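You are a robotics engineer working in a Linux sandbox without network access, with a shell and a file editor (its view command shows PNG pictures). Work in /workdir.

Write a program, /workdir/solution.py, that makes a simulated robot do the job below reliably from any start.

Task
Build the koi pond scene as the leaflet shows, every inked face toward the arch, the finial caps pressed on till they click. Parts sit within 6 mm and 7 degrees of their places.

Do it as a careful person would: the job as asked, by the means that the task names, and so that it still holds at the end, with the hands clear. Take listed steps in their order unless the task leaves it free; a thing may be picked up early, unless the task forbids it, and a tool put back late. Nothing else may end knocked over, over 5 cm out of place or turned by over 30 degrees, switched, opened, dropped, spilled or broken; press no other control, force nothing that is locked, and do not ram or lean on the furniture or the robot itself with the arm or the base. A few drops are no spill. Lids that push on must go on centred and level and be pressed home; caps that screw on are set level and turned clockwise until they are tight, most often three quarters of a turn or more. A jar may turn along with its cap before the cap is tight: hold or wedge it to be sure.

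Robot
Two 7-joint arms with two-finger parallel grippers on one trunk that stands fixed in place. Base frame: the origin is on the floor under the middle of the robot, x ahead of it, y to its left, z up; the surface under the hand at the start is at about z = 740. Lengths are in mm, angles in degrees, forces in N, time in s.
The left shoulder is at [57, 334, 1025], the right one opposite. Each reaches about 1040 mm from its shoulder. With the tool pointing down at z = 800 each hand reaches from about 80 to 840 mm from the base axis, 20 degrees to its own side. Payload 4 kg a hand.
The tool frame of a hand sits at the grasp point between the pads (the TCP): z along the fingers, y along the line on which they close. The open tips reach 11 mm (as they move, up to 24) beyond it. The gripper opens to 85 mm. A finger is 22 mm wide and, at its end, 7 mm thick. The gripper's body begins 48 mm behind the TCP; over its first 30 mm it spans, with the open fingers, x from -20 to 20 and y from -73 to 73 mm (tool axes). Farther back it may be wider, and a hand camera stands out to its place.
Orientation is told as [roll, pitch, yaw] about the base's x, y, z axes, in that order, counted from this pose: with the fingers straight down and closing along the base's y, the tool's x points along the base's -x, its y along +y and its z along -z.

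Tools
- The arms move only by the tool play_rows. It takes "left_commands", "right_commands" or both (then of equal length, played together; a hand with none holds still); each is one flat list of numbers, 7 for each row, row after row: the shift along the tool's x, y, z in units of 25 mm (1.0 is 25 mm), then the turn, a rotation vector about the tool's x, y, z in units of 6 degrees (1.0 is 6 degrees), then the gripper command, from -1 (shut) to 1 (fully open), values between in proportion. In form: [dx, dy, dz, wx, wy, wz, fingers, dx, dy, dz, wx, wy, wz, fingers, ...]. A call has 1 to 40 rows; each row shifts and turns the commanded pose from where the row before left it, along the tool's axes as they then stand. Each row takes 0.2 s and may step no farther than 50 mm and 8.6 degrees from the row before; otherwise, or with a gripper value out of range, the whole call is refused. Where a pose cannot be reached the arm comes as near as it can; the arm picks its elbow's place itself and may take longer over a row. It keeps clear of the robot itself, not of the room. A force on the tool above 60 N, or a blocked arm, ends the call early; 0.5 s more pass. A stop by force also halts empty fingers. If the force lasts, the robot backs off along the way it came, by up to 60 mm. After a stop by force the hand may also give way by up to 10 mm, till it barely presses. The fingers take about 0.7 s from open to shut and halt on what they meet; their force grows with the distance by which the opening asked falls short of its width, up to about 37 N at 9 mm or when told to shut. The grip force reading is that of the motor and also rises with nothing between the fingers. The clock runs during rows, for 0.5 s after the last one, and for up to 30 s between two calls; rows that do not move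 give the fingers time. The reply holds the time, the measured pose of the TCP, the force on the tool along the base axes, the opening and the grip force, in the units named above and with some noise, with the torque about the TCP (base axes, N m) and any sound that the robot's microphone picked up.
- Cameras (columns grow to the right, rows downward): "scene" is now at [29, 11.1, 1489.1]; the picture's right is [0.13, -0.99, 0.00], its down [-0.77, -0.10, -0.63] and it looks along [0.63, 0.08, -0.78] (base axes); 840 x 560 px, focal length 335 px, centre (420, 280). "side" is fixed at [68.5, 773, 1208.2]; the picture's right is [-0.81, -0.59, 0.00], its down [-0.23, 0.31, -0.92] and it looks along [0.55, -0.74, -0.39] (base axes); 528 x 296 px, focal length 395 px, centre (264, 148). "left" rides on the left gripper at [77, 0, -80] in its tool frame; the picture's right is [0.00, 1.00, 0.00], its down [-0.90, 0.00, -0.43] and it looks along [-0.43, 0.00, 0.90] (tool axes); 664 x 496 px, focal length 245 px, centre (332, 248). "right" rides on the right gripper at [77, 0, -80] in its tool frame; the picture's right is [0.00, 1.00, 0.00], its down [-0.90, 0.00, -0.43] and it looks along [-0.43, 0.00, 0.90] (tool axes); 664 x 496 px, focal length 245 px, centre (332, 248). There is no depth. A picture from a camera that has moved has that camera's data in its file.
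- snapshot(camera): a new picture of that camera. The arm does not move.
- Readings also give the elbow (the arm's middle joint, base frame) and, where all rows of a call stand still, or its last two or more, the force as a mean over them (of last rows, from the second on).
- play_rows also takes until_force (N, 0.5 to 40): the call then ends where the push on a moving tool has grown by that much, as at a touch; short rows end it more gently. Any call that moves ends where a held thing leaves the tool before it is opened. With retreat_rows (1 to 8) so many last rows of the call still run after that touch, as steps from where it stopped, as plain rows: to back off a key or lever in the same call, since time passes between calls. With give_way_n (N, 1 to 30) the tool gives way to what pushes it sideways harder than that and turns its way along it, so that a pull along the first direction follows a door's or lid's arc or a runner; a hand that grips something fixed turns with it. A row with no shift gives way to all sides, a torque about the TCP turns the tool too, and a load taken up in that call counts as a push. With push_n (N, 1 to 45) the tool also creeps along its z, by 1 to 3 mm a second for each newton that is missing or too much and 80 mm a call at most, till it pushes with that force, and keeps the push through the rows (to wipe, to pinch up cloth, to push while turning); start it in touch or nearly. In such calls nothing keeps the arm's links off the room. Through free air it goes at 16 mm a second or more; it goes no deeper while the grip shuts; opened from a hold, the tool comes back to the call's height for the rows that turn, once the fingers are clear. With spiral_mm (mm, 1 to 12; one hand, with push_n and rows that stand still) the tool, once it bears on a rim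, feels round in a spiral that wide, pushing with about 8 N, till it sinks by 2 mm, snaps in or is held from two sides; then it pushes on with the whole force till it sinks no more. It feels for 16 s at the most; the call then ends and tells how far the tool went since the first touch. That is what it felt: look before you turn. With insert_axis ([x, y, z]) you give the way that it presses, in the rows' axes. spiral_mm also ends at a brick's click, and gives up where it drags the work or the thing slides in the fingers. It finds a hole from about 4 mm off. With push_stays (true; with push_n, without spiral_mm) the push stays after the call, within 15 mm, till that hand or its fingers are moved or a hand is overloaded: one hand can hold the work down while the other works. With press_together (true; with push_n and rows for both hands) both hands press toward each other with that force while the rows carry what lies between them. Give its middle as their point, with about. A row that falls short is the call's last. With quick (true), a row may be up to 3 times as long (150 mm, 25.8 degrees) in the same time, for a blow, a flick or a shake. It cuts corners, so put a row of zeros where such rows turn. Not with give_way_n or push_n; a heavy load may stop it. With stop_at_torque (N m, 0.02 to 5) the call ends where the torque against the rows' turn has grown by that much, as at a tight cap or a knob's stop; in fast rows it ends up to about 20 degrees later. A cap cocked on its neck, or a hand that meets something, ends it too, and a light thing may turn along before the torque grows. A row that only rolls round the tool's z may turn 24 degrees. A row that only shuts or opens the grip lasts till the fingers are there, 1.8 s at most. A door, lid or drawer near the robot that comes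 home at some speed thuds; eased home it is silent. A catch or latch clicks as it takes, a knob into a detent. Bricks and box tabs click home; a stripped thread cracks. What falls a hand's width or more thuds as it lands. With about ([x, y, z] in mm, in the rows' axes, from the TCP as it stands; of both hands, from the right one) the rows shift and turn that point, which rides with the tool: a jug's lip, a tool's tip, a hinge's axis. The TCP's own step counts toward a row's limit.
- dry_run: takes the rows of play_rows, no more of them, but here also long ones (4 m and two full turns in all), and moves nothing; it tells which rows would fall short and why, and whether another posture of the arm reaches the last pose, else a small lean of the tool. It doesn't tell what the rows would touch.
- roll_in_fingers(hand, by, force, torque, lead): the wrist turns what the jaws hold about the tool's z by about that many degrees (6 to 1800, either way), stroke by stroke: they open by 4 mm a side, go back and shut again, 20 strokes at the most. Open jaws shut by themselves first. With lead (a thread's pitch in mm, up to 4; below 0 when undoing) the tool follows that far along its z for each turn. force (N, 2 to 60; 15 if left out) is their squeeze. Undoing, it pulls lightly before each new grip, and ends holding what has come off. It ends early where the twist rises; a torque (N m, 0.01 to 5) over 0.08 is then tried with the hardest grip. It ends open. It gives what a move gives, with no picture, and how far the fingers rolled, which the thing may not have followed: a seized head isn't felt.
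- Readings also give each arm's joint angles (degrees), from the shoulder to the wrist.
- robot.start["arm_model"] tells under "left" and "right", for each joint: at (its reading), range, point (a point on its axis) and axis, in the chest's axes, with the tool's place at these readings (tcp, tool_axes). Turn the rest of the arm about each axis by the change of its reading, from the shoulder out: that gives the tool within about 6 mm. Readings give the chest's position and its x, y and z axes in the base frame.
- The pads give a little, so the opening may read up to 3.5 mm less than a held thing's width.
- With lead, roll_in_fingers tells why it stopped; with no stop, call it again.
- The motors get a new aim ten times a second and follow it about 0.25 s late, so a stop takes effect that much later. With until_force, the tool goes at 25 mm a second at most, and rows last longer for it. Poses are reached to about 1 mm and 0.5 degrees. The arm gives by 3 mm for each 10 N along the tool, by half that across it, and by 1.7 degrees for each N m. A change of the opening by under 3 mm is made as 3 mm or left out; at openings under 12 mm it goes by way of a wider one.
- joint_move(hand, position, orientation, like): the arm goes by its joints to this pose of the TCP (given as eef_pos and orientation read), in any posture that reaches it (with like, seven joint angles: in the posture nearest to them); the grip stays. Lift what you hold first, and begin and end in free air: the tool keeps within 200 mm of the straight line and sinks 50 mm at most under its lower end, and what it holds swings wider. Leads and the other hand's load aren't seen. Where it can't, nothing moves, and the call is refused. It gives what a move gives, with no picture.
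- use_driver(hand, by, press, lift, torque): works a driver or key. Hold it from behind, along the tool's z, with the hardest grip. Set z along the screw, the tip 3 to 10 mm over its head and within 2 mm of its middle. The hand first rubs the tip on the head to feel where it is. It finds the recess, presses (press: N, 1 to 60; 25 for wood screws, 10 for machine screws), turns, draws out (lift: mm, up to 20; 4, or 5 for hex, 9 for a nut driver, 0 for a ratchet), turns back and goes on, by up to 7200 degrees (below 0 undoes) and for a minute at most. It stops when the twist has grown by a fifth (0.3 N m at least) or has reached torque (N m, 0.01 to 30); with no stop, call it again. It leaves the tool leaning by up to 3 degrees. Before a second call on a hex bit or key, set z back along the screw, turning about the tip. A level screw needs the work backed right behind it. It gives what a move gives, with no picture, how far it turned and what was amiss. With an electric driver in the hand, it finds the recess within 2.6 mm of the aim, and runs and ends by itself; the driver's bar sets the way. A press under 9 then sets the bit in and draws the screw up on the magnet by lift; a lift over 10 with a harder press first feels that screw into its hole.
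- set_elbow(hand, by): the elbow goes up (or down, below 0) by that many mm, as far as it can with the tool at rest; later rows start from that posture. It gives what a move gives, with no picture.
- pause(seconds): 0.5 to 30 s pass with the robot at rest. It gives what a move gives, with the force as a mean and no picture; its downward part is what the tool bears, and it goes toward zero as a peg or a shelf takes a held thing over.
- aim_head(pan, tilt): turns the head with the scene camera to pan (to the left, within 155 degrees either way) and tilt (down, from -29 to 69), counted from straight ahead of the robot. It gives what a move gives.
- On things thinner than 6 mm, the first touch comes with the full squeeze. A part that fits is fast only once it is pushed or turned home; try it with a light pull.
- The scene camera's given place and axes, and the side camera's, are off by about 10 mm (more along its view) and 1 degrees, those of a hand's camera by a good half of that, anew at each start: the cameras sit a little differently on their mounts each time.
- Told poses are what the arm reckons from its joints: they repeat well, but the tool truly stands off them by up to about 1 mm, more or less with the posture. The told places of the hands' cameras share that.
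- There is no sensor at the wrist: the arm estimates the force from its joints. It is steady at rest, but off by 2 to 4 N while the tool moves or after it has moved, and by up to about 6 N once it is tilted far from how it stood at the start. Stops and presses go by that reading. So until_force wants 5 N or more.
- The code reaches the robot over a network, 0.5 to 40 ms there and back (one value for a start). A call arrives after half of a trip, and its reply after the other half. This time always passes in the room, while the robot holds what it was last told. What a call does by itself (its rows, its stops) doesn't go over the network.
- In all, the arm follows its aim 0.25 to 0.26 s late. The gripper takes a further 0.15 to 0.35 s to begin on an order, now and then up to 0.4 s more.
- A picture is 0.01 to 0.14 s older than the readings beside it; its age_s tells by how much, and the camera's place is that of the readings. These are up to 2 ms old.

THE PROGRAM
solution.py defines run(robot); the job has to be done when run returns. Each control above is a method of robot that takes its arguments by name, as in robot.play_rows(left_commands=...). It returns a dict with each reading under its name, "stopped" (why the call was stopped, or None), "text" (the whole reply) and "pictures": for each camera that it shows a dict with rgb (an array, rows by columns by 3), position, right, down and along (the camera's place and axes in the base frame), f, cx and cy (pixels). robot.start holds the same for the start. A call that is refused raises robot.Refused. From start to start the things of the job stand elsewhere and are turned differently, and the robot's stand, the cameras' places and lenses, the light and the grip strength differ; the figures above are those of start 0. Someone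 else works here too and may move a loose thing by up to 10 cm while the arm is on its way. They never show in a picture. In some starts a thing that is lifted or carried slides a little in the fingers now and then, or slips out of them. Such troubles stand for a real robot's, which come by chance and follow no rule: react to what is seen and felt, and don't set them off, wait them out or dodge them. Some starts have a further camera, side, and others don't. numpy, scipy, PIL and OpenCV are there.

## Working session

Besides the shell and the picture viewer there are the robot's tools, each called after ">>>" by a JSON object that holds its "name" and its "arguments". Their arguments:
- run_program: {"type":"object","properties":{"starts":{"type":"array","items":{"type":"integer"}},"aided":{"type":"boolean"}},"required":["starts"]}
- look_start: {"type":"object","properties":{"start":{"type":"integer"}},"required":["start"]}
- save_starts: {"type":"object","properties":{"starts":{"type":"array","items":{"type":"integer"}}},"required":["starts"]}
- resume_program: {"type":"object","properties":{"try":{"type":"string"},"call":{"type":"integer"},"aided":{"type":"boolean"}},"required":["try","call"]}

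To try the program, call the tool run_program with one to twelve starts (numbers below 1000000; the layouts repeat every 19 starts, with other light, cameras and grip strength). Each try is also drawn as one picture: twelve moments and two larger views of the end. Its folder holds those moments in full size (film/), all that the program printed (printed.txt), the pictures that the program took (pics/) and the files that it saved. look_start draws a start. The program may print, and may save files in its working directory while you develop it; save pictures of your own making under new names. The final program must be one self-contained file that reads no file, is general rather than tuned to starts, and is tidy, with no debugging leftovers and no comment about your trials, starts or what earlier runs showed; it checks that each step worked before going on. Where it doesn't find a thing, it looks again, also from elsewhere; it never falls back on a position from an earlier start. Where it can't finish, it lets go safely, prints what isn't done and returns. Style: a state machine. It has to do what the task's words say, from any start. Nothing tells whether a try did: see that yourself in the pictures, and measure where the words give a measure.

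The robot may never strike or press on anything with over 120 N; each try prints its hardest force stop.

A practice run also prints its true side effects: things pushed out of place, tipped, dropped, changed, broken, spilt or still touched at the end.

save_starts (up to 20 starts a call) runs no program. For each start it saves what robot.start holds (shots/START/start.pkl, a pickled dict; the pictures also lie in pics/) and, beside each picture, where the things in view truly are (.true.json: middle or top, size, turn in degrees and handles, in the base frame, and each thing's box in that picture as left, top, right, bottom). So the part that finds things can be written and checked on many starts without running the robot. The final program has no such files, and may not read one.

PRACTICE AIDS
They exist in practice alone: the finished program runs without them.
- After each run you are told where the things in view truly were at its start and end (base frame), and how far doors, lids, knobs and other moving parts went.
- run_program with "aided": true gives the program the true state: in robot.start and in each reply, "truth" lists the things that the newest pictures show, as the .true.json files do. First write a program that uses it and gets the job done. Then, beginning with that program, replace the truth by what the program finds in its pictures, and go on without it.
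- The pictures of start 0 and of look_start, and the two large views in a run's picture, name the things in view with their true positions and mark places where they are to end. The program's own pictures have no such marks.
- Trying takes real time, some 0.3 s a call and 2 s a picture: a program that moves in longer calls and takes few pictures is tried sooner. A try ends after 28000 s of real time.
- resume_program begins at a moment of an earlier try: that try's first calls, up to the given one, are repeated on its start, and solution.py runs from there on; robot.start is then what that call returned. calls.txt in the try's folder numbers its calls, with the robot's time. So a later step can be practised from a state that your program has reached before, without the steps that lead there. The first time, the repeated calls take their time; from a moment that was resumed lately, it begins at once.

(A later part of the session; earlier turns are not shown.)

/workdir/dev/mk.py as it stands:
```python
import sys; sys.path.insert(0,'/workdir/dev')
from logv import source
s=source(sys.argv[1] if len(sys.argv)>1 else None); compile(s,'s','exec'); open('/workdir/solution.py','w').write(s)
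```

```bash
cd /workdir; cat src/f_eyes.py; cat dev/j8.py; cat dev/rec.py
```

```text
# ---------------------------------------------------------------- looking for things

FOUND = 0.38                                  # the score from which a match counts
ANY_WAY = np.full(6, 4.0)                     # how a loose thing may be moved for a closer fit
ON_GROUND = np.array([3, 3, 0, 0, 0, 3.0])    # the same if it lies at a known height


class Scout:
    """Finds the base and the parts with the hands' cameras."""
    BASE_VIEWS = [(0, 0, (330, 62, 0)), (230, 0, (500, 38, 0)), (200, 110, (480, 42, 0)), (200, -110, (480, 42, 0))]
    RACK_VIEWS = [(-10, 250, (330, 45, 0)), (60, 280, (230, 50, -10)), (20, 250, (300, 35, 20)), (-50, 250, (300, 55, -20)), (0, 300, (420, 50, 0))]
    GROUND_VIEWS = [(-150, -120, (330, 65, 0)), (130, -250, (300, 75, 0)), (-150, 150, (330, 65, 0)), (-120, -380, (330, 70, 0)),
                    (0, -130, (280, 80, 0)), (0, 140, (280, 80, 0)), (50, -420, (330, 70, 0)), (0, 400, (330, 70, 0))]

    def __init__(self, scene, pilot):
        self.scene, self.pilot, self.rig = scene, pilot, scene.rig

    def look_at(self, point, spots, subject=None):
        """Pictures of a point from the free hand on its side."""
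        arm = self.rig.left if put(inv(self.scene.base), point)[1] > 60 else self.rig.right
        poses = [looking(point, *spot) for spot in spots]
        if self.scene.holder is arm or min(arm.slack(T) for T in poses) < min(self.rig.other(arm).slack(T) for T in poses) - 150:
            arm = self.rig.other(arm)
        self.pilot.make_room(arm, *poses)
        return [view for view in (self.pilot.watch(arm, point, spot, subject) for spot in spots) if view]

    def seek(self, views, part, turns, low, high, free=ANY_WAY):
        """The part's pose within a region, as Model.sweep takes it, or None."""
        hidden = self.scene.sight(part)
        for pose, score in part.model.seek(views, turns, low, high, free, hidden, [self.scene.taken(view, part) for view in views]):
            if score > part.sure and self.scene.admits(part, pose):
                return part.model.faced(views, pose, hidden)
        return None

    def follow_base(self):
        """Makes sure of the base's place; True if it has been moved, and then what waits about it is found anew."""
        scene, tracker, old, rough = self.scene, self.rig.tracker, self.scene.base, None
        arm = self.rig.left if scene.holder is self.rig.right else self.rig.right
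        self.pilot.park(self.rig.other(arm))
        if scene.holder:
            self.pilot.travel(scene.holder, [self.pilot.lay_by(scene.holder, scene.holder.pose)])
        tracker.loosen(2, 0.5)
        for x, y, spot in self.BASE_VIEWS:
            view, scene.jolted = self.pilot.watch(arm, put(old, (x, y, 0)), spot), False
            rough = None if not view or tracker.agrees else self.find_moved_base(view)
            if view and tracker.agrees or rough is not None:
                break
        if rough is None or norm(rough - tracker.x[Tracker.BASE]) < 4:
            return False
        tracker.move_base(rough)
        tracker.update(arm, view)
        scene.forget(old)
        for spot in (300, 62, 0), (280, 45, 15 * arm.side):
            self.pilot.watch(arm, scene.base[:3, 3], spot)
        for side in arm.side, -arm.side:
            self.scan_rack(side)
        self.scan_ground(self.GROUND_VIEWS[:3])
        return True

    def find_moved_base(self, view):
        """The base's rough place from its slots or, once they are hidden, from the sky; or None."""
        rough, sky = find_base(view, self.scene.top), next(part for part in self.scene.parts if part.name == 'sky')
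        if rough is not None or not sky.seated:
            return rough

        def hidden(view, X):
            return (X[:, 2] < self.scene.top + 50) | behind_hands(view, X)
        foot, reach = put(self.scene.pose(sky), (0, 0, -TAB)), np.array([200, 280, 0.5])
        pose, score = sky.model.seek([view], turn(mesh(0, 0, span(-32, 32, 4))), foot - reach, foot + reach, ON_GROUND, hidden, [np.False_])[0]
        return np.r_[(pose @ inv(sky.seat))[:3, 3], turn_of(pose)[2]] if score > 0.6 else None

    def scan_rack(self, side):
        """Finds the parts that stand in the rack on one side of the base."""
        parts = [part for part in self.scene.parts if part.side == side and self.scene.pose(part) is None]
        for x, y, spot in self.RACK_VIEWS:
            if all(part.seen is not None for part in parts):
                break
            for view, part in itertools.product(self.look_at(put(self.scene.base, (x, y * side, 35)), [spot]), parts[::-1]):
                if part.seen is None:
                    part.seen = self.find_standing(view, part)
        found = [part for part in parts if part.seen is not None]
        for first, second in itertools.combinations(found, 2):
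            if first.model is second.model and first.seen[1, 3] > second.seen[1, 3]:
                first.seen, second.seen = second.seen, first.seen     # the outer twin goes to the far seat
        for part in found:
            self.scene.note_slot(part)

    def find_standing(self, view, part):
        """Where a part stands in its rack, or None."""
        taken = cKDTree([pose[:3, 3] for _, pose in self.scene.known()] or [(0, 0, 0)])
        batches = [self.scene.base @ twist(mesh(x + span(-45, 45, 2.5), part.side * (y + span(-45, 45, 2.5)), -RACK, 0, 0, 0))
                   for x in (-160, -70, 20, 110) for y in (175, 265, 355)]
        batches = [poses[taken.query(poses[:, :3, 3])[0] > 35] for poses in batches]
        pose, score = part.shown.match([view], batches, np.array([3, 3, 0, 0, 0, 0]), self.scene.sight(part, self.scene.top - RACK))
        return pose if score > FOUND else None

    def scan_ground(self, views):
        """Looks for the beam and the caps from one place after the other, till all are known."""
        for x, y, spot in views:
            parts = [part for part in self.scene.parts if len(part.rests) and self.scene.pose(part) is None]
            point = put(self.scene.base, (x, y, -BASE_SIZE[2]))
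            for view, part in itertools.product(self.look_at(point, [spot]) if parts else (), parts):
                reach = np.array([150, 230, 0]) + part.model.size / 2 * np.array([1, 1, 0])
                part.seen = self.seek([view], part, part.rests, point - reach, point + reach, ON_GROUND)

    def find_leaflet(self):
        """Measures where the leaflet stands; till then the hands keep far from it."""
        base, corner = self.scene.base, leaflet_corner()
        batches = [base @ twist(mesh(span(115, 230, 2), span(-310, -80, 2), MAT[0, 2], 0, 0, yaw)) @ spin(y=30) for yaw in span(-9, 9, 3)]
        for view in self.look_at(put(base, (160, -180, 0)), [(300, 72, 0)]):
            pose, score = corner.match([view], batches, np.array([1, 3, 1, 0.2, 0.2, 1]), lambda view, X: np.zeros(len(X), bool))
            if score > 0.5:
                self.scene.leaflet = inv(base) @ pose, 4

    def find_again(self, view, part, reach):
        """Looks for a part within some mm of where it was last seen, at the same height; True if it is there."""
        loose, R, steps = part.strayed or len(part.rests), part.seen[:3, :3], span(-reach, reach, 1.5)
        free = ON_GROUND * (1, 1, 1, 1, 1, 1 if loose else 0.1)
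        rise = 0 if loose else self.scene.top - RACK - part.seen[2, 3]
        pose, score = part.shown.match([view], [twist(mesh(steps, steps, rise, 0, 0, 0)) @ part.seen], np.r_[free[:3] @ R ** 2, free[3:] @ R ** 2],
                                       self.scene.sight(part, -np.inf if loose else self.scene.top - RACK))
        if score > FOUND:
            part.seen = pose
        return score > FOUND

    def find_in_rack(self, part):
        """Takes a close look at a part in its rack; True if it is there."""
        spots = (220, 45, 0), (250, 55, -25 * part.side)
        there = any(self.find_again(view, part, 15) for spot in spots for view in self.look_at(put(part.seen, part.model.middle), [spot], part))
        if there:
            self.scene.note_slot(part)
        return there

    def find_loose(self, part, point):
        """The pose of a part that lies, leans or stands about a point, or None."""
        distance, ground = np.clip(part.model.size + 170, 200, 280), self.scene.top + MAT[0, 2]
        spots = [(distance, 82, 0), (distance, 52, 55), (distance, 35, 0), (distance, 52, -55)][:4 if part.strayed else 2]
        views = self.look_at(np.r_[point[:2], ground + (40 if part.strayed else 15)], spots)
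        reach = 100 + part.model.size / 2
        if len(views) < 2:
            return None
        for low, high in ((-2, 60), (60, 170)) if part.strayed else ((-1, 11),):
            pose = self.seek(views, part, part.attitudes() if part.strayed else part.rests, np.r_[point[:2] - reach, ground + low],
                             np.r_[point[:2] + reach, ground + high], ANY_WAY if part.strayed else ON_GROUND + (0, 0, 3, 0, 0, 0))
            if pose is not None:
                return pose
        return self.find_seated(views[-2], part) if norm(put(inv(self.scene.base @ part.seat), point)[:2]) < 60 else None

    def haunts(self, near):
        """Points about which a lost part may lie, the likeliest first."""
        base = self.scene.base
        around = put(inv(base), near) + np.array([(-70, 0, 0), (-40, 140, 0), (-40, -140, 0), (90, 0, 0)])
        around[:, 0] = around[:, 0].clip(-190, 130)
        return [*put(base, around), *sorted(put(base, mesh((-140, 60), span(-450, 450, 180), 0)), key=lambda point: norm(point - near))]

    def find_seated(self, view, part):
        """Where a picture shows the part at its seat, or None."""
        seat, hidden = self.scene.base @ part.seat, self.scene.sight(part, self.scene.top)
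        low, high = (part.model.match([view], [seat @ twist(mesh(0, span(-3, 3, 1.5), heights, 0, 0, 0))], part.play, hidden)
                     for heights in (0, span(4, 14, 2)))
        pose, score = high if high[1] > low[1] + 0.15 else low
        return pose if score > FOUND else None

    def gauge(self, views, least):
        """Measures how far the held part has slid between the fingers; False if no match gets the least score."""
        part, tool, hidden = self.scene.held, self.scene.holder.pose, self.scene.sight(self.scene.held, self.scene.top)
        pad = shift(z=TIP - 8)
        step, found = np.clip(200 / part.model.size, 1, 5), []
        for far, wide, bonus in (4.5, 3 * step, 0.04), (18, 24, 0):
            slides = span(-far, far, 1.5 if far < 5 else 2)
            batches = [tool @ pad @ twist(mesh(slides, 0, slides, 0, roll, 0)) @ inv(self.scene.grasp @ pad) for roll in span(-wide, wide, step)]
            pose, score = part.model.match(views, batches, part.play, hidden)
            found.append((score + bonus, pose))
            if score > FOUND + 0.1:
                break
        score, pose = max(found, key=lambda match: match[0])
        if score > least:
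            self.scene.grasp = inv(part.model.faced(views, pose, hidden) if part.strayed else pose) @ tool
        return score > least

    def gauge_afresh(self, views):
        """Measures how the held part sits in the fingers, however it may have tipped."""
        part, tool = self.scene.held, self.scene.holder.pose
        pose = self.scene.pose(part)
        X = put(pose, part.model.cloud)
        turns = turn(mesh(*[(-10, 0, 10)] * 3))[:, None] @ turn(np.outer(span(-75, 75, 15), tool[:3, 1])) @ pose[:3, :3]
        margin = part.model.size / 2
        pose = self.seek(views, part, turns.reshape(-1, 3, 3), X.min(0) - margin, np.r_[X.max(0)[:2] + margin, X[:, 2].min() + 40])
        if pose is None:
            raise Trouble(f'the {part.name} is not seen in the fingers')
        self.scene.grasp = inv(pose) @ tool


# deliberate drops
DROP={1,3,5,6,9,10,12,14,15,16,17}; SEED=2; MOST_FAILURES=6; DRAG={'yellow koi':(-15,30,5)}
def setup(job):
    rng=np.random.default_rng(SEED); left={job.scene.parts[k].name:rng.uniform(2.5,6.5) for k in sorted(DROP)}; call=job.rig.call
    def wrapped(tool,**kw):
        s=job.scene; key=s.holder and s.holder.name+'_commands'
        if tool=='play_rows' and key in kw and s.held.name in left:
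            rows=np.reshape(kw[key],(-1,7)); n=s.held.name; k=int(left[n]/.2)
            if 'until_force' in kw or rows[0,6]>-.9: left.pop(n); note('NODROP',n)
            elif k<len(rows):
                left.pop(n); w=2*(s.width+7)/85-1; z=[0.]*6
                call(tool,**{key:rows[:k].ravel().tolist()+(z+[w])*4}); call(tool,**{key:(z+[-1.])*2}); note('DROPPED',n,rel(s.pose(s.held))[:3].round())
                job.rig.state={**job.rig.state,'stopped':'the held thing left the tool'}; return job.rig.state
            else: left[n]=max(0,left[n]-.2*len(rows)-.5)
        return call(tool,**kw)
    job.rig.call=wrapped
    def drag(self):
        d=DRAG.pop(self.part.name,None)
        if d: self.arm.steer(shift(d[0],d[1])@frame(self.arm.pose[:3,3])@spin(z=d[2])@frame(R=self.arm.pose[:3,:3]),step=3,angle=1); note('DRAGGED')
    _hook(Job,'release',before=drag)


# ---- development recorder
import pickle as _pk, time as _tm, sys as _sys, traceback as _tb
np.set_printoptions(precision=2, suppress=True, linewidth=200)
class Rec:
    def __init__(s, robot):
        s.r = robot; s.start = robot.start; s.Refused = robot.Refused; s.f = open('log.pkl', 'wb'); s.n = 0; s.t = 0; s.c = 0
        _pk.dump(('start', {}, {k: v for k, v in robot.start.items() if k != 'pictures'}), s.f)
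    def __getattr__(s, name):
        def f(**kw):
            s.c += 1
            try: r = getattr(s.r, name)(**kw)
            except s.r.Refused as e:
                _pk.dump((name, kw, str(e)), s.f); raise
            s.t = r.get('time_s', s.t); q = dict(r)
            if name == 'snapshot':
                s.n += 1
                q['pictures'] = {c: {**p, 'rgb': cv2.imencode('.png', np.asarray(p['rgb']))[1]} for c, p in r['pictures'].items()}
            _pk.dump((name, kw, q), s.f); s.f.flush()
            return r
        return f
_LOG = [None]; _J = [None]; _MATCHES = []; _T0 = _tm.time()
def note(*a):
    r = _J[0].rig.robot
    print('%4d %6.1f' % (r.c, r.t), *a, file=_LOG[0]); _LOG[0].flush()
def rel(T):
    D = inv(_J[0].scene.base) @ T; return np.r_[D[:3, 3], turn_of(D)]
def _hook(cls, name, after=None, before=None):
    f = getattr(cls, name)
    def g(self, *a, **k):
        if before: before(self, *a, **k)
        r = f(self, *a, **k)
        if after: after(self, r, *a, **k)
        return r
    g.__name__ = name; setattr(cls, name, g)
def _m(self, r, views, *a, **k):
    J = _J[0]; n = ([p.name for p in J.scene.parts if self in (p.model, p.shown)] + ['leaflet'])[0].split('left ')[-1]
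    _MATCHES.append((J.rig.robot.n, self, views, r[0], r[1], a[-1], n)); note('    match', n, len(views), '%.2f' % r[1], rel(r[0]))
    if len(_MATCHES) > 3 and not _KEEP: del _MATCHES[0]
_KEEP = False
def _look(self, r):
    t = self.rig.tracker; r.n = self.rig.robot.n
    if _SEEKS: _pk.dump(({k: v for k, v in vars(r).items() if k != 'rgb'}, t.base), open('views.pkl', 'ab'))
    note('  look', self.name, '#%d' % r.n, t.support, t.expected, t.x[38:], 'err', put(self.error, self.told[:3, 3]) - self.told[:3, 3], 'q', self.read('joint angles').round().astype(int))
def _call(self, r, tool, **k):
    t = r['text']; snd = [l for l in t.split('\n') if 'sound' in l.lower() or 'heard' in l.lower() or 'click' in l.lower() or 'thud' in l.lower()]
    h = k.get('hand') or ('left' if 'left_commands' in k else 'right')
    if r['stopped'] or snd or tool in ('joint_move', 'set_elbow') or 'push_n' in k or 'until_force' in k:
        note('   ', tool, h, {a: b for a, b in k.items() if 'commands' not in a and a not in ('position', 'orientation', 'like', 'hand')}, str(r['stopped'])[:90], snd, 'F', r[h + '_wrist_force'], 'op', r[h + '_opening'], 'z', r[h + '_eef_pos'][2], 'q', np.round(r[h + '_joint angles']).astype(int))
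def _grip(self, r, w):
    if w < 80: note('    grip', self.name, w, self.opening, self.read('grasp_force'))
def _state(n):
    def b(self, *a):
        x = ''
        if self.scene.held is not None and self.about is not None:
            D = inv(self.seat) @ self.scene.pose(self.part); x = np.r_[D[:3, 3], turn_of(D)]
        if n == 'recover' and not isinstance(a[0], Trouble): _tb.print_exception(a[0], file=_LOG[0]); print('CRASH')
        note(n.upper(), self.part.name if self.part else '', *a, x, 'real %d' % (_tm.time() - _T0))
    _hook(Job, n, before=b)
def _plan(self, r):
    if r == self.pick: note('  plan', self.arm.name, self.hold.kind, 'w %.1f' % self.hold.width, 'off', self.offset, 'tips', put(self.hold.pose, (0, 0, TIP)), 'z', (self.part.seen @ self.hold.pose)[:3, 2], 'part', rel(self.part.seen))
def _cons(self, r): note('  about', self.about)
def _gauge(self, r, *a, **k):
    J = _J[0]; D = inv(self.scene.grasp @ inv(J.hold.pose)); E = inv(self.scene.base @ J.part.seat) @ self.scene.pose(J.part)
    note('  gauge slide', np.r_[D[:3, 3], turn_of(D)], 'at', np.r_[E[:3, 3], turn_of(E)])
def _route(self, r, arm, goal, *a, **k):
    if r is None: note('    no route', arm.name, rel(goal)[:3] if arm.rig.tracker.placed else '', 'slack %.0f' % arm.slack(goal))
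def _seek(self, r, views, *a, **k):
    r = r[0]; J = _J[0]; n = [p.name for p in J.scene.parts if self in (p.model, p.shown)][0].split('left ')[-1]
    _MATCHES.append((J.rig.robot.n, self, views, r[0], r[1], a[-2], n)); note('    seek', n, len(views), '%.2f' % r[1], rel(r[0]), 'low %.1f' % (put(r[0], self.cloud)[:, 2].min() - J.scene.top + 20), 'real %d' % (_tm.time() - _T0))
    if not _KEEP: _pk.dump(dict(views=[dict(vars(v)) for v in views], args=a[:4], part=n, found=r, **_snap(J)), open('seek%d_%d.pkl' % (J.rig.robot.c, len(_MATCHES)), 'wb')) if _SEEKS and len(views) > 1 else None
_SEEKS = True
_hook(Model, 'match', _m); _hook(Model, 'seek', lambda self, *a: isinstance(self, Finial) or _seek(self, *a)); _hook(Finial, 'seek', _seek); _hook(Arm, 'look', _look); _hook(Rig, 'call', _call); _hook(Arm, 'grip', _grip); _hook(Job, 'plan', _plan); _hook(Job, 'consider', _cons); _hook(Scout, 'gauge', _gauge); _hook(Scout, 'gauge_afresh', _gauge); _hook(Pilot, 'route', _route); _hook(Planner, 'dragging', lambda self, r: r and note('  plan drag', r[0].name, rel(r[1] @ shift(z=TIP))[:3], r[1][:3, 2], r[2][:2, 3])); _hook(Scout, 'follow_base', lambda self, r: note('  FOLLOW', r, self.rig.tracker.x[38:])); _hook(Pilot, 'unroll', lambda self, r, arm, goal: r and note('    unrolled', arm.name))
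for _n in 'find_base survey search locate plan pick consider carry align insert release feel recover finish check press press_home present set_down hand_over give_up inspect reorient drag'.split():
    if hasattr(Job, _n): _state(_n)
_PF = 'seen near strayed seated failures tab'.split()
def _snap(self):
    r = self.rig.robot; t = self.tracker; P = self.scene.parts
    return dict(tr={k: v for k, v in vars(t).items() if k != 'hidden'}, parts=[{**{k: getattr(p, k) for k in _PF}, 'plain': p.shown is p.model} for p in P], racks=self.scene.racks, leaflet=self.scene.leaflet,
             arms=[(a.aim, a.width) for a in self.rig.arms], start={k: v for k, v in r.start.items() if k != 'pictures'}, state={k: v for k, v in self.rig.state.items() if k != 'pictures'},
             index=P.index(self.part) if self.part else None, arm=self.arm and self.arm.name, hold=self.hold and tuple(self.hold), offset=self.offset, about=self.about, held=self.scene.held is not None, sgrasp=self.scene.grasp, swidth=self.scene.width)
def _ckpt(self):
    _pk.dump(_snap(self), open('ck%d.pkl' % self.rig.robot.c, 'wb'))
for _n in 'choose carry align feel consider plan hand_over'.split():
    if hasattr(Job, _n): _hook(Job, _n, before=_ckpt)
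RESUME = None
def _load(job, d):
    vars(job.tracker).update(d['tr']); old = any(isinstance(v, tuple) for v in d['racks'].values()); job.scene.racks = {k: v[1] if old else v for k, v in d['racks'].items()}; job.scene.leaflet = d.get('leaflet', job.scene.leaflet)
    for p, f in zip(job.scene.parts, d['parts']):
        vars(p).update({k: f[k] for k in _PF if k in f})
        if f['plain']: p.shown = p.model
        if old: p.tab = put(inv(job.scene.base), p.tab)
    for a, (aim, w) in zip(job.rig.arms, d['arms']): a.aim, a.width = aim, w
    job.part = None if d['index'] is None else job.scene.parts[d['index']]; job.arm = d['arm'] and getattr(job.rig, d['arm']); job.hold, job.offset, job.about = d['hold'] and Hold(*d['hold']), d['offset'], d['about']
    if d['held']: job.scene.held, job.scene.holder, job.scene.grasp, job.scene.width = job.part, job.arm, d['sgrasp'], d['swidth']
    return job
def _restore(robot):
    import glob
    d = _pk.load(open(glob.glob('/workdir/runs/%s/ck%d.pkl' % RESUME)[0], 'rb'))
    r = Rec(robot); r.start = {**d['start'], **d['state']}; r.c = RESUME[1]; r.f.seek(0); r.f.truncate(); _pk.dump(('start', {}, r.start), r.f)
    return _load(Job(r), d)
def go_on(job, state):
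    job.find_base = getattr(job, state); job.run()
def setup(job): pass
def run(robot):
    _LOG[0] = open('notes.txt', 'w'); job = _J[0] = _restore(robot) if RESUME else Job(Rec(robot)); setup(job)
    try: main(job)
    except Exception: _tb.print_exc(file=_LOG[0]); _LOG[0].flush(); print(_tb.format_exc()[-600:])
def main(job): job.run()
```

```bash
cd /workdir; cat src/d_parts.py; cat src/c_arm.py
```

```text
# ---------------------------------------------------------------- the kit
# A standing part's frame has its origin in the middle of the tab, level with the top of the board
# that it stands in; x points away from its inked face, y to the left and z up.

TAB = 13.5                                    # how deep the parts stand in their holes
RACK = 3.0                                    # how much lower the racks' tops are than the base's
MAT = np.array([(-185, -370, -29), (115, 345, -20.0)])   # the plate under the kit, as a box in the base's frame
CLUTTER = np.array([(40, -700, -29), (400, -460, 65.0)])  # where other things may stand, likewise
POST_TOP, PEG_TOP = 115.0, 140.0
BEAM_SIZE = np.array([22.0, 244.0, 16.0])
CAP_RADIUS = 9.7


def mirrored(points):
    return [(-y, z) for y, z in points[::-1]]


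def oval(y, z, a, b, start, end):
    return [(y + a * np.cos(t), z + b * np.sin(t)) for t in np.radians(span(start, end, 15))]


def rings(*levels):
    return [(x, y, z) for radius, z in levels for x, y in oval(0, 0, radius, radius, 0, 345)]


def foot(width, tab):
    """A lower edge, from left to right in y, with its tab."""
    side = [(tab / 2 - 1, -TAB), (tab / 2, 3 - TAB), (tab / 2, 0), (width / 2, 0)]
    return mirrored(side) + side


def sky():
    return Flat('beige', [('beige', foot(172, 120) + oval(0, 100, 86, 25.5, 0, 180) + [(-86, 0)])],
                [('sun', oval(-18.5, 93.5, 19, 19, 30, 360))])


def wave(ink, height, scallops):
    crest = [(86 - 172 * t / scallops, height - 10 * abs(np.sin(np.pi * t))) for t in span(0, scallops, 0.125)]
    return Flat(ink, [(ink, crest[-1:] + foot(172, 120) + crest[:1]), (None, crest)], [(ink, [(y, z - 2.8) for y, z in crest])])


def pebbles():
    ys = span(-80.5, 80.5, 2.3)[::-1]
    tops = [12 + (13 if k % 2 else 10.5) * np.sqrt(np.clip(1 - ((ys - 22 * (k - 3)) / 14.5) ** 2, 0, 1)) for k in range(7)]
    return Flat('grey', [('grey', foot(159, 120) + list(zip(ys, np.max(tops, 0))) + [(-79.5, 0)])])


def koi(ink, fins, rise, facing):
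    body = [(5, 42.9), (14, 44.1), (22, 46.6), (27, 50.1), (28.3, 54.3), (27.4, 58.2), (23, 61.6), (17.4, 63.3), (10.8, 63.7), (4, 63.2)]
    lines = [(ink, body), (fins, [(4, 63.2), (-7.2, 64.6), (-7.9, 55.4)]), (ink, [(-7.9, 55.4), (-17.9, 43.2)]),
             (fins, [(-17.9, 43.2), (-29.2, 42.9), (-23.4, 37.4), (-20.9, 27.1), (-16.7, 37.1)]),
             (ink, [(-16.7, 37.1), (-11.4, 40.1), (-5, 41.9)])]
    lines = [(name, [(y, z + rise) for y, z in line]) for name, line in lines]
    lines += [('stalk', [(-5, 41.9 + rise), (-5, 9.5), (-10, 0)]), (ink, foot(20, 16)), ('stalk', [(10, 0), (5, 9.5), (5, 42.9 + rise)])]
    spots = [(fins, oval(y, z + rise, 3.7, 3.7, 0, 360)) for y, z in ((9.7, 58), (-3.8, 53.5))]
    if facing < 0:
        lines, spots = ([(name, mirrored(line)) for name, line in some[::-1]] for some in (lines, spots))
    return Flat(ink, lines, spots)


def lily():
    petals = [(4, 21), (10.3, 20), (17.3, 23.2), (22, 30.8), (13.4, 31.7), (13.7, 40.8), (5.3, 37.2), (0, 45.8)]
    stem = [(10, 0), (4, 8), (4, 21)]
    return Flat('pink', [('pink', foot(20, 16)), ('reed', stem), ('pink', petals + mirrored(petals[:-1])), ('reed', mirrored(stem))])


def reed():
    blades = [(15.3, 59), (17.6, 86), (5.3, 49), (4.7, 67), (0, 108.5), (-4.9, 67), (-5.9, 58), (-17.4, 94), (-15.7, 63.5), (-11, 0)]
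    return Flat('reed', [('reed', foot(22, 16) + blades)])


def post(bottom):
    peg = rings(*[(3.75, z) for z in span(POST_TOP, PEG_TOP - 2, 7)], (2.4, PEG_TOP))
    return Solid(('lacquer', mesh((-7, 7), (-7, 7), (bottom, POST_TOP))), ('peg', peg))


def beam():
    return Solid(('lacquer', mesh((-0.5, 0.5), (-0.5, 0.5), (0, 1)) * BEAM_SIZE))


def cap():
    return Finial(('gold', rings((CAP_RADIUS, 0), (CAP_RADIUS, 7), (CAP_RADIUS, 14), (4, 20))), ('gold', rings((4, 20), (0.7, 26))))


def leaflet_corner():
    """The leaflet's lower right corner, with its drawing of the scene from above."""
    return Flat('white', [(None, [(0, 0), (160, 0), (160, 90), (0, 90), (0, 0)])],
                [('peg', [(152.8, 22), (152.8, 80.5), (68.7, 80.5), (68.7, 22)]), ('red', [(66.5, 21.5), (66.5, 12.5), (155.3, 12.5), (155.3, 21.5)])])


# A hold is the tool's pose in a part's frame, with the width between the fingers and what speaks against it.
# Its kind is 'usual', 'faces' or 'edges', or 'aside' if it serves only to move the part.
Hold = collections.namedtuple('Hold', 'pose width cost kind')


def pinch(y, z, lean, side):
    """The tool's pose with its fingertips at (0, y, z), closing along x and leaning toward one side."""
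    return shift(0, y, z) @ spin(x=-side * lean) @ spin(z=90 * side) @ DOWN @ shift(z=-TIP)


def face_holds(cloud, closing, kind):
    """Holds from all round on the two faces that lie across the y axis of the rotation `closing`."""
    across = cloud @ closing[:, 1]
    width, boxes = np.ptp(across), hand_boxes(np.ptp(across) + 8)
    for angle in range(0, 360, 15):
        R = closing @ turn((0, angle, 0))
        X = cloud @ R
        face = X[across > across.max() - 0.1]
        for x, depth in mesh(span(face[:, 0].min(), face[:, 0].max(), 7), (11, 20, 31)):
            strip = face[np.abs(face[:, 0] - x) < 11]
            tips = np.array([x, across.max() - width / 2, strip[:, 2].min() + depth])
            pad = strip[strip[:, 2] < tips[2]]
            if len(pad) > 8 and box_gap(boxes, X - tips + (0, 0, TIP), 4) > 3:
                cost = 2 + max(0, 26 - len(pad)) / 6 + norm(pad.mean(0) - face.mean(0)) / 35
                yield Hold(frame(R @ tips, R) @ shift(z=-TIP), width, cost, kind)


def edge_holds(polygon):
    """Holds on two opposite edges of a board, from either face; the fingertips are level with that face."""
    rim = np.vstack([polygon, trace(polygon, 1.0)[0]])
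    for roll, side in mesh((0, 90, 180, 270), (90, -90)):
        R = turn((roll, 0, 0)) @ turn((0, side, 0))
        x, y, _ = (rim @ R).T
        for centre in span(x.min() - 6, x.max() + 6, 3):
            pad, wider = np.abs(x - centre) < 11, np.abs(x - centre) < 13.5
            low, high = y[pad].min(), y[pad].max()
            one, other = x[pad & (y < low + 0.6)], x[pad & (y > high - 0.6)]
            skew = max(one.min() - other.max(), other.min() - one.max())
            if 7 < high - low < OPEN - 7 and skew < 0.12 * (high - low) and np.ptp(y[wider]) < high - low + 1.5:
                cost = 3 + abs(centre - x.mean()) / 30 + (high - low) / 60 - min(max(np.ptp(one), np.ptp(other)), 20) / 10
                yield Hold(frame(R @ (centre, (low + high) / 2, -Flat.HALF), R) @ shift(z=-tip_at(high - low)), high - low, cost, 'edges')


class Part:
    """A part of the kit and its seat in the base's frame.

    A subclass tells how thick it is between the fingers and how much wider they open, how deep it goes in,
    how it may be held, from where it is watched at its seat and along which axes it may slide in the grip.
    """
    stage = 0                                 # the parts of earlier stages have to be in before it
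    side = 0                                  # of the base, on which its rack stands
    tab = np.zeros((0, 3))                    # points on its tab as it stood in the rack, in the base's frame
    turns = (0,)                              # about z, which make no difference at the seat
    rests = ()                                # how it lies when it is unpacked
    shown = None                              # its looks in the rack, if they differ
    berth = 45                                # how wide it is carried round the parts that are in
    sure = 0.45                               # the score from which it counts as found where it may be anywhere

    def __init__(self, name, model, seat, hole=None):
        self.name, self.model, self.seat, self.hole = name, model, seat, hole
        self.shown = self.shown or model
        self.seen = None                      # its pose when it was last seen
        self.near = None                      # where to look for it when it is lost
        self.haunts = []                      # where to look after that
        self.strayed = False                  # whether it may lie any way up
        self.seated = False
        self.failures = 0
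        self.shunned = []                     # the arms and their poses with which something went wrong

    def twins(self, pose):
        """The poses that cannot be told from this one."""
        return [pose]

    def lose(self, near):
        self.seen, self.near, self.strayed, self.seated, self.shown = None, near, True, False, self.model


class Cutout(Part):
    """A flat part that waits in a rack on one side of the base."""
    width, spare, depth, spots, berth = 3.0, 17, TAB, [(225, 30, 0)], 14
    play = np.array([0, 3, 3, 3, 0, 0])

    def __init__(self, name, model, hole, side, hold, leans):
        """It is held at the point `hold` of its face; the tool's lean lies between two, the first of them the better."""
        super().__init__(name, model, shift(*HOLES[hole][:2]), hole)
        self.side, self.hold, self.leans = side, hold, np.linspace(*leans, abs(leans[1] - leans[0]) // 4 + 1)

    def attitudes(self):
        return attitudes(12, span(0, 348, 12)) @ turn((0, -90, 0))

    def usual_holds(self, arm):
        return [Hold(pinch(*self.hold, lean, arm.side), self.width, 0.12 * k, 'usual') for k, lean in enumerate(self.leans) if arm.side == self.side]

    def other_holds(self):
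        return [hold for side in (90, -90) for hold in face_holds(self.model.cloud, turn((0, 0, side)), 'faces')] + list(edge_holds(self.model.polygon))


class Post(Cutout):
    stage, width, spots, berth = 1, 14.0, [(230, 30, 0)], 30
    play = np.array([0.2, 3, 3, 3, 0, 0])
    shown = post(0)

    def attitudes(self):
        return attitudes(8, (0, 30, 60))

    def twins(self, pose):
        return [pose @ spin(z=angle) for angle in ((0, 90, 180, 270) if self.strayed else (0,))]

    def other_holds(self):
        return list(face_holds(self.model.cloud, turn((0, 0, 90)), 'faces'))


class Beam(Part):
    stage, width, spare, depth, spots = 2, BEAM_SIZE[0], 14, PEG_TOP - POST_TOP, [(260, 15, -35), (260, 15, 35)]
    play = np.array([1, 3, 3, 2, 0, 0.4])
    rests = turn(mesh(0, 0, span(-90, 85, 5)))

    def attitudes(self):
        return attitudes(6, (0, 90)) @ turn((90, 0, 0))

    def twins(self, pose):
        return [pose @ spin(z=angle) @ over for angle in (0, 180) for over in (np.eye(4), shift(z=BEAM_SIZE[2]) @ spin(y=180))]

    def usual_holds(self, arm):
        return [Hold(pinch(0, 2.5 + 11 * np.sin(np.radians(lean)), lean, arm.side), self.width, 0.12 * k, 'usual') for k, lean in enumerate((10, 20, 0))]

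    def other_holds(self):
        return [*face_holds(self.model.cloud, turn((0, 0, 90)), 'faces'), *face_holds(self.model.cloud, turn((90, 0, 0)), 'aside')]


class Cap(Part):
    stage, width, spare, depth, spots = 3, 2 * CAP_RADIUS, 9, PEG_TOP - POST_TOP - BEAM_SIZE[2], []
    play = np.array([0.5, 0.5, 3, 0, 0, 0])
    turns, sure = range(-180, 180, 15), 0.65
    rests = np.vstack([turn(mesh(0, 0, span(0, 345, 15) if tilt else 0)) @ turn((0, tilt, 0)) for tilt in Finial.TILTS])

    def attitudes(self):
        return np.vstack([self.rests, attitudes(22.5, (0,))])

    def twins(self, pose):
        """Its x axis points as far down as it can, unless it stands upright."""
        down = np.degrees(np.arctan2(-pose[2, 1], -pose[2, 0]))
        return [pose @ spin(z=angle) for angle in (range(0, 360, 30) if pose[2, 2] > 0.8 else (down,))]

    def usual_holds(self, arm):
        """Across the cap, leaning toward its point, which faces the hand's camera."""
        return [Hold(shift(CAP_RADIUS - 1.5 - 11 * np.sin(np.radians(lean)), 0, 2 + 11 * np.cos(np.radians(lean))) @ spin(y=lean + 90) @ spin(z=180) @ shift(z=-TIP),
                     self.width, 0.12 * k, 'usual') for k, lean in enumerate((20, 28, 12, 4, 35, 90, 65))]

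    @property
    def other_holds(self):
        """For a cap that lies awkwardly: from above and all round, best across its axis; it may stick out of the fingers."""
        pose, holds = spin(y=np.degrees(np.arccos(np.clip(self.seen[2, 2], -1, 1)))) @ shift(z=-Finial.HEART), []
        floor = put(pose, self.model.cloud)[:, 2].min()
        for yaw, lean, aside in mesh(0 if pose[2, 2] > 0.8 else span(0, 345, 15), (0, 25, -25), (0, 6, -6, 12, -12)):
            T = spin(z=yaw) @ shift(aside, 0, floor + 1.5 + 11 * abs(np.sin(np.radians(lean)))) @ DOWN @ spin(y=lean)
            x, y, z = put(inv(T) @ pose, self.model.cloud).T
            y = y[(np.abs(x) < 11) & (z < 0)]
            if len(y) > 20 and np.ptp(y) > 17:
                cost = 1 + min(5 * abs(T[:3, 1] @ pose[:3, 2]), 4) + abs(aside) / 6 + abs(lean) / 20
                holds.append(Hold(inv(pose) @ T @ shift(0, (y.min() + y.max()) / 2, -TIP), np.ptp(y), cost, 'aside'))
        return holds


def kit():
    """The parts in the leaflet's order."""
    reeds, lilies, posts, caps = reed(), lily(), post(-TAB), cap()
    return [Cutout('left reed', reeds, 5, -1, (0, 58), (25, 57)),
            Cutout('right reed', reeds, 6, -1, (0, 62), (4, 32)),
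            Cutout('sky', sky(), 0, 1, (8, 98), (20, 44)),
            Cutout('blue wave', wave('blue', 70, 4), 1, 1, (75, 35), (60, 48)),
            Cutout('orange koi', koi('orange', 'white', 18, -1), 7, -1, (0, 66), (12, 48)),
            Cutout('white koi', koi('white', 'sun', 18, 1), 8, -1, (0, 66), (4, 36)),
            Cutout('teal wave', wave('teal', 52.5, 5), 2, 1, (70, 28), (54, 46)),
            Cutout('yellow koi', koi('yellow', 'white', 0, -1), 9, -1, (0, 48), (12, 48)),
            Cutout('red koi', koi('red', 'white', 0, 1), 10, -1, (0, 48), (4, 36)),
            Cutout('green wave', wave('green', 36.5, 6), 3, 1, (0, 21), (2, 14)),
            Cutout('left lily', lilies, 11, -1, (0, 27), (8, 40)),
            Cutout('right lily', lilies, 12, -1, (0, 27), (4, 36)),
            Cutout('pebbles', pebbles(), 4, 1, (62, 9), (24, 40)),
            Post('left post', posts, 13, -1, (0, 80), (12, 48)),
            Post('right post', posts, 14, -1, (0, 80), (4, 28)),
            Beam('beam', beam(), shift(SOCKETS[0][0], 0, POST_TOP)),
            Cap('left cap', caps, shift(*SOCKETS[0], POST_TOP + BEAM_SIZE[2])),
            Cap('right cap', caps, shift(*SOCKETS[1], POST_TOP + BEAM_SIZE[2]))]


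# ---------------------------------------------------------------- arms

TIP = 24.0                                    # from the grasp point to the shut fingertips
OPEN = 85.0
WRIST = 309.0                                 # from the grasp point back to the wrist's centre
REACH = (270.0, 734.0)                        # usable distances from the shoulder to the wrist's centre
CAMERA = frame((77, 0, -80), turn((0, -25.3, 0)) @ turn((0, 0, 90)))   # a hand camera in the tool frame
EASY = np.array([-5.0, 35, -40, 80, 25, 70, 120])                      # joint angles with the elbow up and out


def tip_at(opening):
    """How far the fingertips reach beyond the grasp point; they swing on links of 57 mm."""
    return TIP - 57 + np.sqrt(57 ** 2 - (opening / 2 - 6) ** 2)


def hand_boxes(opening):
    """Boxes that hold the hand, as their low and high corners in the tool frame."""
    h, tip = opening / 2, tip_at(opening)
    boxes = [((-20, -40, -80), (20, 40, -48)), ((-38, -45, -120), (38, 45, -80)), ((38, -47, -122), (100, 47, -78)),
             ((-47, -47, -165), (80, 47, -120)), ((-50, -50, -360), (50, 50, -165))]
    for x, inner, outer, back, front in ((11, h, h + 7.5, tip - 38, tip), (7.5, h, h + 13, tip - 38, tip - 4),
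                                         (15, h, h + 28, tip - 44, tip - 38), (20, 0.7 * h, h + 36, tip - 54, tip - 44),
                                         (20, 0.5 * h, h + 41, tip - 65, tip - 54), (20, 0.3 * h, h + 48, tip - 77, tip - 65),
                                         (20, 0, 62 + 0.26 * h, -80, tip - 77)):
        outer = min(outer, 73)
        boxes += [((-x, inner, back), (x, outer, front)), ((-x, -outer, back), (x, -inner, front))]
    return np.array(boxes, float)


def hand_cloud(opening, step, margin=0):
    return np.vstack([box_cloud(box + [[-margin], [margin]], step) for box in hand_boxes(opening)])


def looking(point, distance, elevation, azimuth):
    """The tool pose at which the hand camera faces a point; at azimuth 0 it looks along x."""
    level = frame(R=np.array([[0, 0, 1], [1, 0, 0], [0, 1, 0]], float))
    return frame(point) @ spin(z=azimuth) @ spin(y=elevation) @ shift(-distance) @ level @ inv(CAMERA)


class Arm:
    """One arm: its readings, its calibrated pose and its moves."""

    def __init__(self, rig, name):
        self.rig, self.name = rig, name
        self.side = 1 if name == 'left' else -1
        self.model = {key: np.array(rig.robot.start['arm_model'][name][key], float)
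                      for key in ('at', 'range', 'point', 'axis', 'tcp', 'tool_axes')}
        self.chest = frame(rig.state['chest position'], np.array(rig.state['chest axes'], float).T)
        self.shoulder = put(self.chest, (57, 334 * self.side, 0))
        self.aim = self.told
        self.width = self.opening             # the opening that is asked for

    def read(self, key):
        return np.array(self.rig.state[f'{self.name}_{key}'], float)

    @property
    def opening(self):
        return float(self.read('opening'))

    @property
    def told(self):
        R = Rotation.from_euler('xyz', self.read('orientation'), degrees=True).as_matrix()
        return frame(self.read('eef_pos'), R) @ DOWN

    @property
    def error(self):
        """What turns a told pose into the true one, in the present posture."""
        return self.rig.tracker.arm_error(self)

    @property
    def pose(self):
        return self.error @ self.told

    def chain(self, q):
        """The tool's pose at these joint angles, a point on each joint's axis, and the axes."""
        T, points, axes = self.chest, [], []
        turns = turn(unit(self.model['axis']) * (q - self.model['at'])[:, None])
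        for point, axis, R in zip(self.model['point'], unit(self.model['axis']), turns):
            points.append(put(T, point))
            axes.append(T[:3, :3] @ axis)
            T = T @ frame(point - R @ point, R)
        return T @ frame(self.model['tcp'], self.model['tool_axes'].T), np.array(points), np.array(axes)

    def joints(self):
        return self.chain(self.read('joint angles'))[1:]

    def posture(self, T, q):
        """Joint angles near q that reach a pose, and how many degrees they keep from their limits; -1 if there are none."""
        low, high = self.model['range'].T
        for k in range(40):
            tool, points, axes = self.chain(q)
            miss = np.r_[T[:3, 3] - tool[:3, 3], 5 * turn_of(T @ inv(tool))]
            if k > 8 and norm(miss) < 1:
                return q, np.minimum(q - low, high - q).min()
            J = np.vstack([np.radians(np.cross(axes, tool[:3, 3] - points)).T, 5 * axes.T])
            undo = J.T @ inv(J @ J.T + 0.02 * np.eye(6))
            ease = np.clip(low + 30 - q, 0, None) - np.clip(q - high + 30, 0, None) + (EASY - q) * np.eye(7)[2] * 0.3
            step = undo @ miss + (ease - undo @ J @ ease) * (k < 20)
            q = np.clip(q + step / max(1, np.abs(step).max() / 25), low, high)
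        return q, -1.0

    def best_posture(self, T):
        """The posture with the elbow up that reaches a pose most easily."""
        seeds = [np.r_[EASY[:4], wrist] for wrist in ((25, 70, 120), (25, 70, 0), (25, 70, -120), (-60, -50, 120), (-60, -50, -60))]
        return max((self.posture(T, q) for q in seeds), key=lambda found: min(found[1], 25) - 0.03 * norm((found[0] - EASY)[:6]))

    def slack(self, T):
        """How far the wrist stays inside its reach at this tool pose."""
        distance = norm(put(T, (0, 0, -WRIST)) - self.shoulder)
        return min(distance - REACH[0], REACH[1] - distance)

    @property
    def wound(self):
        """Whether the shoulder or the wrist has wound itself up toward a limit."""
        q = self.read('joint angles')
        return q[1] < 0 or not -140 < q[2] < 60 or abs(q[4]) > 130

    def raise_elbow(self):
        """Brings the elbow up again if it has sunk inward, where it is in the other arm's way, or far outward."""
        line, elbow = unit(put(self.told, (0, 0, -WRIST)) - self.shoulder), self.read('elbow') - self.shoulder
        left = np.cross((0, 0, 1), line)
        if not -20 < np.degrees(np.arctan2(self.side * elbow @ left, elbow @ np.cross(line, left))) < 100:
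            self.rig.call('set_elbow', hand=self.name, by=400)

    def rows(self, start, targets, step, angle):
        """Rows that lead the tool along straight lines through told poses."""
        rows = []
        for target in targets:
            d, w = target[:3, 3] - start[:3, 3], turn_of(inv(start) @ target)
            n = int(max(1, np.ceil(norm(d) / step), np.ceil(norm(w) / angle)))
            for i in range(n):
                R = start[:3, :3] @ turn(w * i / n)
                rows.append([*(R.T @ d / n / 25), *(w / n / 6), np.clip(2 * self.width / OPEN - 1, -1, 1)])
            start = target
        return rows

    def commands(self, rows):
        return {f'{self.name}_commands': [float(v) for row in rows for v in row]}

    def play(self, rows, **options):
        """Plays rows; False if the robot stopped them."""
        for i in range(0, len(rows), 40):
            if self.rig.call('play_rows', **self.commands(rows[i:i + 40]), **options)['stopped']:
                self.aim = self.told
                return False
        return True

    def go(self, target, step=40.0, angle=8.0, **options):
        """Moves straight to a true pose; False if the robot stopped on the way or fell short."""
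        target = inv(self.error) @ target
        rows, self.aim = self.rows(self.aim, [target], step, angle), target
        done = self.play(rows, **options)
        distance, angle = apart(self.aim, self.told)
        if distance > 5 or angle > 2.5:
            self.aim = self.told
            return False
        return done

    def steer(self, target, **options):
        """Like go, but makes up for how far the arm now stands off its aim."""
        self.aim = self.told
        return self.go(target, **options)

    def swing(self, target, like):
        """Goes to a pose by the joints, into a posture like the given one."""
        angles = Rotation.from_matrix((target @ DOWN)[:3, :3]).as_euler('xyz', degrees=True)
        try:
            stopped = self.rig.call('joint_move', hand=self.name, position=target[:3, 3].tolist(),
                                    orientation=angles.tolist(), like=[float(v) for v in like])['stopped']
        except self.rig.robot.Refused:
            return False
        self.aim = self.told
        return not stopped

    def can_go(self, targets):
        if min(self.slack(T) for T in targets) < -2:
            return False
        try:
            return 'fall short' not in self.rig.robot.dry_run(**self.commands(self.rows(self.aim, targets, 1000, 45)))['text']
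        except self.rig.robot.Refused:
            return False

    def grip(self, width):
        self.width = width
        self.play(self.rows(self.aim, [self.aim] * 2, 1, 1))

    def look(self):
        """A picture from this hand, which also refines the calibration and the base's place."""
        self.rig.call('pause', seconds=0.5)
        view = View(self.rig.robot.snapshot(camera=self.name)['pictures'][self.name])
        view.hands = [(inv(arm.pose), hand_boxes(arm.opening)) for arm in self.rig.arms]
        self.rig.tracker.update(self, view)
        return view


class Rig:
    """The robot with its latest readings."""

    def __init__(self, robot):
        self.robot, self.state = robot, robot.start
        self.left, self.right = self.arms = Arm(self, 'left'), Arm(self, 'right')
        self.tracker = Tracker()
        self.clicks = 0

    def call(self, tool, **arguments):
        self.state = getattr(self.robot, tool)(**arguments)
        self.clicks += any(sound in self.state['text'] for sound in ('click', 'snap'))
        return self.state

    def other(self, arm):
        return self.right if arm is self.left else self.left
```

```bash
cd /workdir/dev; export OMP_NUM_THREADS=1 OPENBLAS_NUM_THREADS=1; (python fake.py 9,17 > ../tmp/f1.txt 2>&1 &  python fake.py 12,18 > ../tmp/f2.txt 2>&1; wait); tail -n 12 ../tmp/f1.txt ../tmp/f2.txt | cut -c1-250
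```

```text
==> ../tmp/f1.txt <==
9 0 t 875 real 141 swings 2 noroute 21 | The scene is built. |  []
17 0 t 805 real 145 swings 8 noroute 45 | the right cap is out of reach. | The scene is built. |  []

==> ../tmp/f2.txt <==
12 0 t 786 real 145 swings 7 noroute 33 | the right lily is out of reach. | The scene is built. |  []
18 0 t 714 real 109 swings 1 noroute 1 | The scene is built. |  []
```

```bash
cd /workdir; python dev/mk.py; wc -l solution.py
```

```text
2464 solution.py
```

>>> {"name": "run_program", "arguments": {"starts": [43]}}

```text
start 43: the program ran to its end; ended at 1171 s after 926 calls; force stops 0; side effects: none; picture: runs/027_start43/film.png
truly, at the start (base frame, mm): sky panel middle [650.0, 255.0, 822.0], turned -90.0 degrees; reed cutout middle [650.0, -174.0, 813.0], turned -90.0 degrees; reed cutout middle [650.0, -334.0, 813.0], turned -90.0 degrees; wave panel middle [590.0, 255.0, 794.0], turned -90.0 degrees; koi cutout middle [575.0, -335.0, 801.0], turned -90.0 degrees; koi cutout middle [575.0, -165.0, 801.0], turned -90.0 degrees; wave panel middle [530.0, 255.0, 786.0], turned -90.0 degrees; koi cutout middle [575.0, -249.0, 792.0], turned -90.0 degrees; koi cutout middle [500.0, -335.0, 792.0], turned -90.0 degrees; wave panel middle [470.0, 255.0, 778.0], turned -90.0 degrees; lily cutout middle [500.0, -170.0, 782.0], turned -90.0 degrees; lily cutout middle [500.0, -250.0, 782.0], turned -90.0 degrees; pebble panel middle [410.0, 255.0, 771.0], turned -90.0 degrees; arch post middle [650.0, -228.0, 829.0], turned -90.0 degrees; arch post middle [650.0, -282.0, 829.0], turned -90.0 degrees; arch beam middle [418.0, 0.0, 757.0], turned -90.0 degrees
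truly, at the end (base frame, mm): sky panel middle [642.0, 0.0, 825.0], turned -90.0 degrees; reed cutout middle [622.0, -60.0, 816.0], turned -90.0 degrees; reed cutout middle [622.0, 61.0, 816.0], turned -91.0 degrees; wave panel middle [603.0, 0.0, 797.0], turned -90.0 degrees; koi cutout middle [584.0, 33.0, 804.0], turned -90.0 degrees; koi cutout middle [584.0, -32.0, 804.0], turned -90.0 degrees; wave panel middle [566.0, 0.0, 789.0], turned -90.0 degrees; koi cutout middle [546.0, 50.0, 795.0], turned -90.0 degrees; koi cutout middle [547.0, -50.0, 795.0], turned -90.0 degrees; wave panel middle [528.0, 1.0, 781.0], turned -90.0 degrees; lily cutout middle [508.0, -25.0, 785.0], turned -90.0 degrees; lily cutout middle [509.0, 27.0, 785.0], turned -90.0 degrees; pebble panel middle [489.0, 1.0, 774.0], turned -90.0 degrees; arch post middle [489.0, -99.0, 832.0], turned -90.0 degrees; arch post middle [490.0, 100.0, 832.0], turned -90.0 degrees; arch beam middle [489.0, 0.0, 892.0], turned -90.0 degrees
Trouble: there is no place for the left cap.
Trouble: there is no place for the left cap.
Trouble: there is no place for the left cap.
Trouble: there is no place for the left cap.
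Trouble: there is no place for the left cap.
Trouble: there is no place for the left cap.
Trouble: there is no place for the left cap.
Trouble: there is no place for the left cap.
Trouble: there is no place for the left cap.
Trouble: there is no place for the left cap.
Trouble: there is no place for the left cap.
Trouble: there is no place for the left cap.
Trouble: there is no place for the left cap.
Trouble: there is no place for the left cap.
Trouble: there is no place for the left cap.
Trouble: there is no place for the left cap.
Trouble: there is no place for the left cap.
Trouble: the fingers missed the right cap.
Not done: left cap
```

>>> {"name": "run_program", "arguments": {"starts": [52]}}

```text
start 52: the program ran to its end; ended at 1498 s after 1097 calls; force stops 0; side effects: none; picture: runs/028_start52/film.png
truly, at the start (base frame, mm): sky panel middle [600.0, 355.0, 822.0], turned -90.0 degrees; reed cutout middle [600.0, -75.0, 813.0], turned -90.0 degrees; reed cutout middle [600.0, -235.0, 813.0], turned -90.0 degrees; wave panel middle [540.0, 355.0, 794.0], turned -90.0 degrees; koi cutout middle [525.0, -235.0, 801.0], turned -90.0 degrees; koi cutout middle [525.0, -65.0, 801.0], turned -90.0 degrees; wave panel middle [480.0, 355.0, 786.0], turned -90.0 degrees; koi cutout middle [525.0, -150.0, 792.0], turned -90.0 degrees; koi cutout middle [450.0, -235.0, 792.0], turned -90.0 degrees; wave panel middle [420.0, 355.0, 778.0], turned -90.0 degrees; lily cutout middle [450.0, -70.0, 782.0], turned -90.0 degrees; lily cutout middle [450.0, -150.0, 782.0], turned -90.0 degrees; pebble panel middle [360.0, 355.0, 771.0], turned -90.0 degrees; arch post middle [600.0, -128.0, 829.0], turned -90.0 degrees; arch post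 middle [600.0, -182.0, 829.0], turned -90.0 degrees; arch beam middle [338.0, 126.0, 757.0], turned 69.0 degrees
truly, at the end (base frame, mm): sky panel middle [591.0, 100.0, 825.0], turned -90.0 degrees; reed cutout middle [572.0, 40.0, 816.0], turned -90.0 degrees; reed cutout middle [574.0, 161.0, 816.0], turned -90.0 degrees; wave panel middle [553.0, 99.0, 797.0], turned -90.0 degrees; koi cutout middle [534.0, 132.0, 804.0], turned -90.0 degrees; koi cutout middle [534.0, 68.0, 804.0], turned -90.0 degrees; wave panel middle [515.0, 100.0, 789.0], turned -90.0 degrees; koi cutout middle [496.0, 150.0, 795.0], turned -90.0 degrees; koi cutout middle [496.0, 50.0, 795.0], turned -90.0 degrees; wave panel middle [477.0, 100.0, 781.0], turned -90.0 degrees; lily cutout middle [458.0, 74.0, 785.0], turned -90.0 degrees; lily cutout middle [458.0, 126.0, 785.0], turned -90.0 degrees; pebble panel middle [439.0, 101.0, 774.0], turned -90.0 degrees; arch post middle [439.0, 1.0, 832.0], turned -90.0 degrees; arch post middle [439.0, 199.0, 832.0], turned -90.0 degrees; arch beam middle [439.0, 100.0, 892.0], turned 90.0 degrees
Trouble: the left reed slipped out.
Trouble: the fingers missed the left reed.
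Trouble: the green wave slipped out.
Trouble: there is no way to the seat of the green wave.
Trouble: there is no way to the seat of the green wave.
Trouble: the left cap slipped out.
The scene is built.
```

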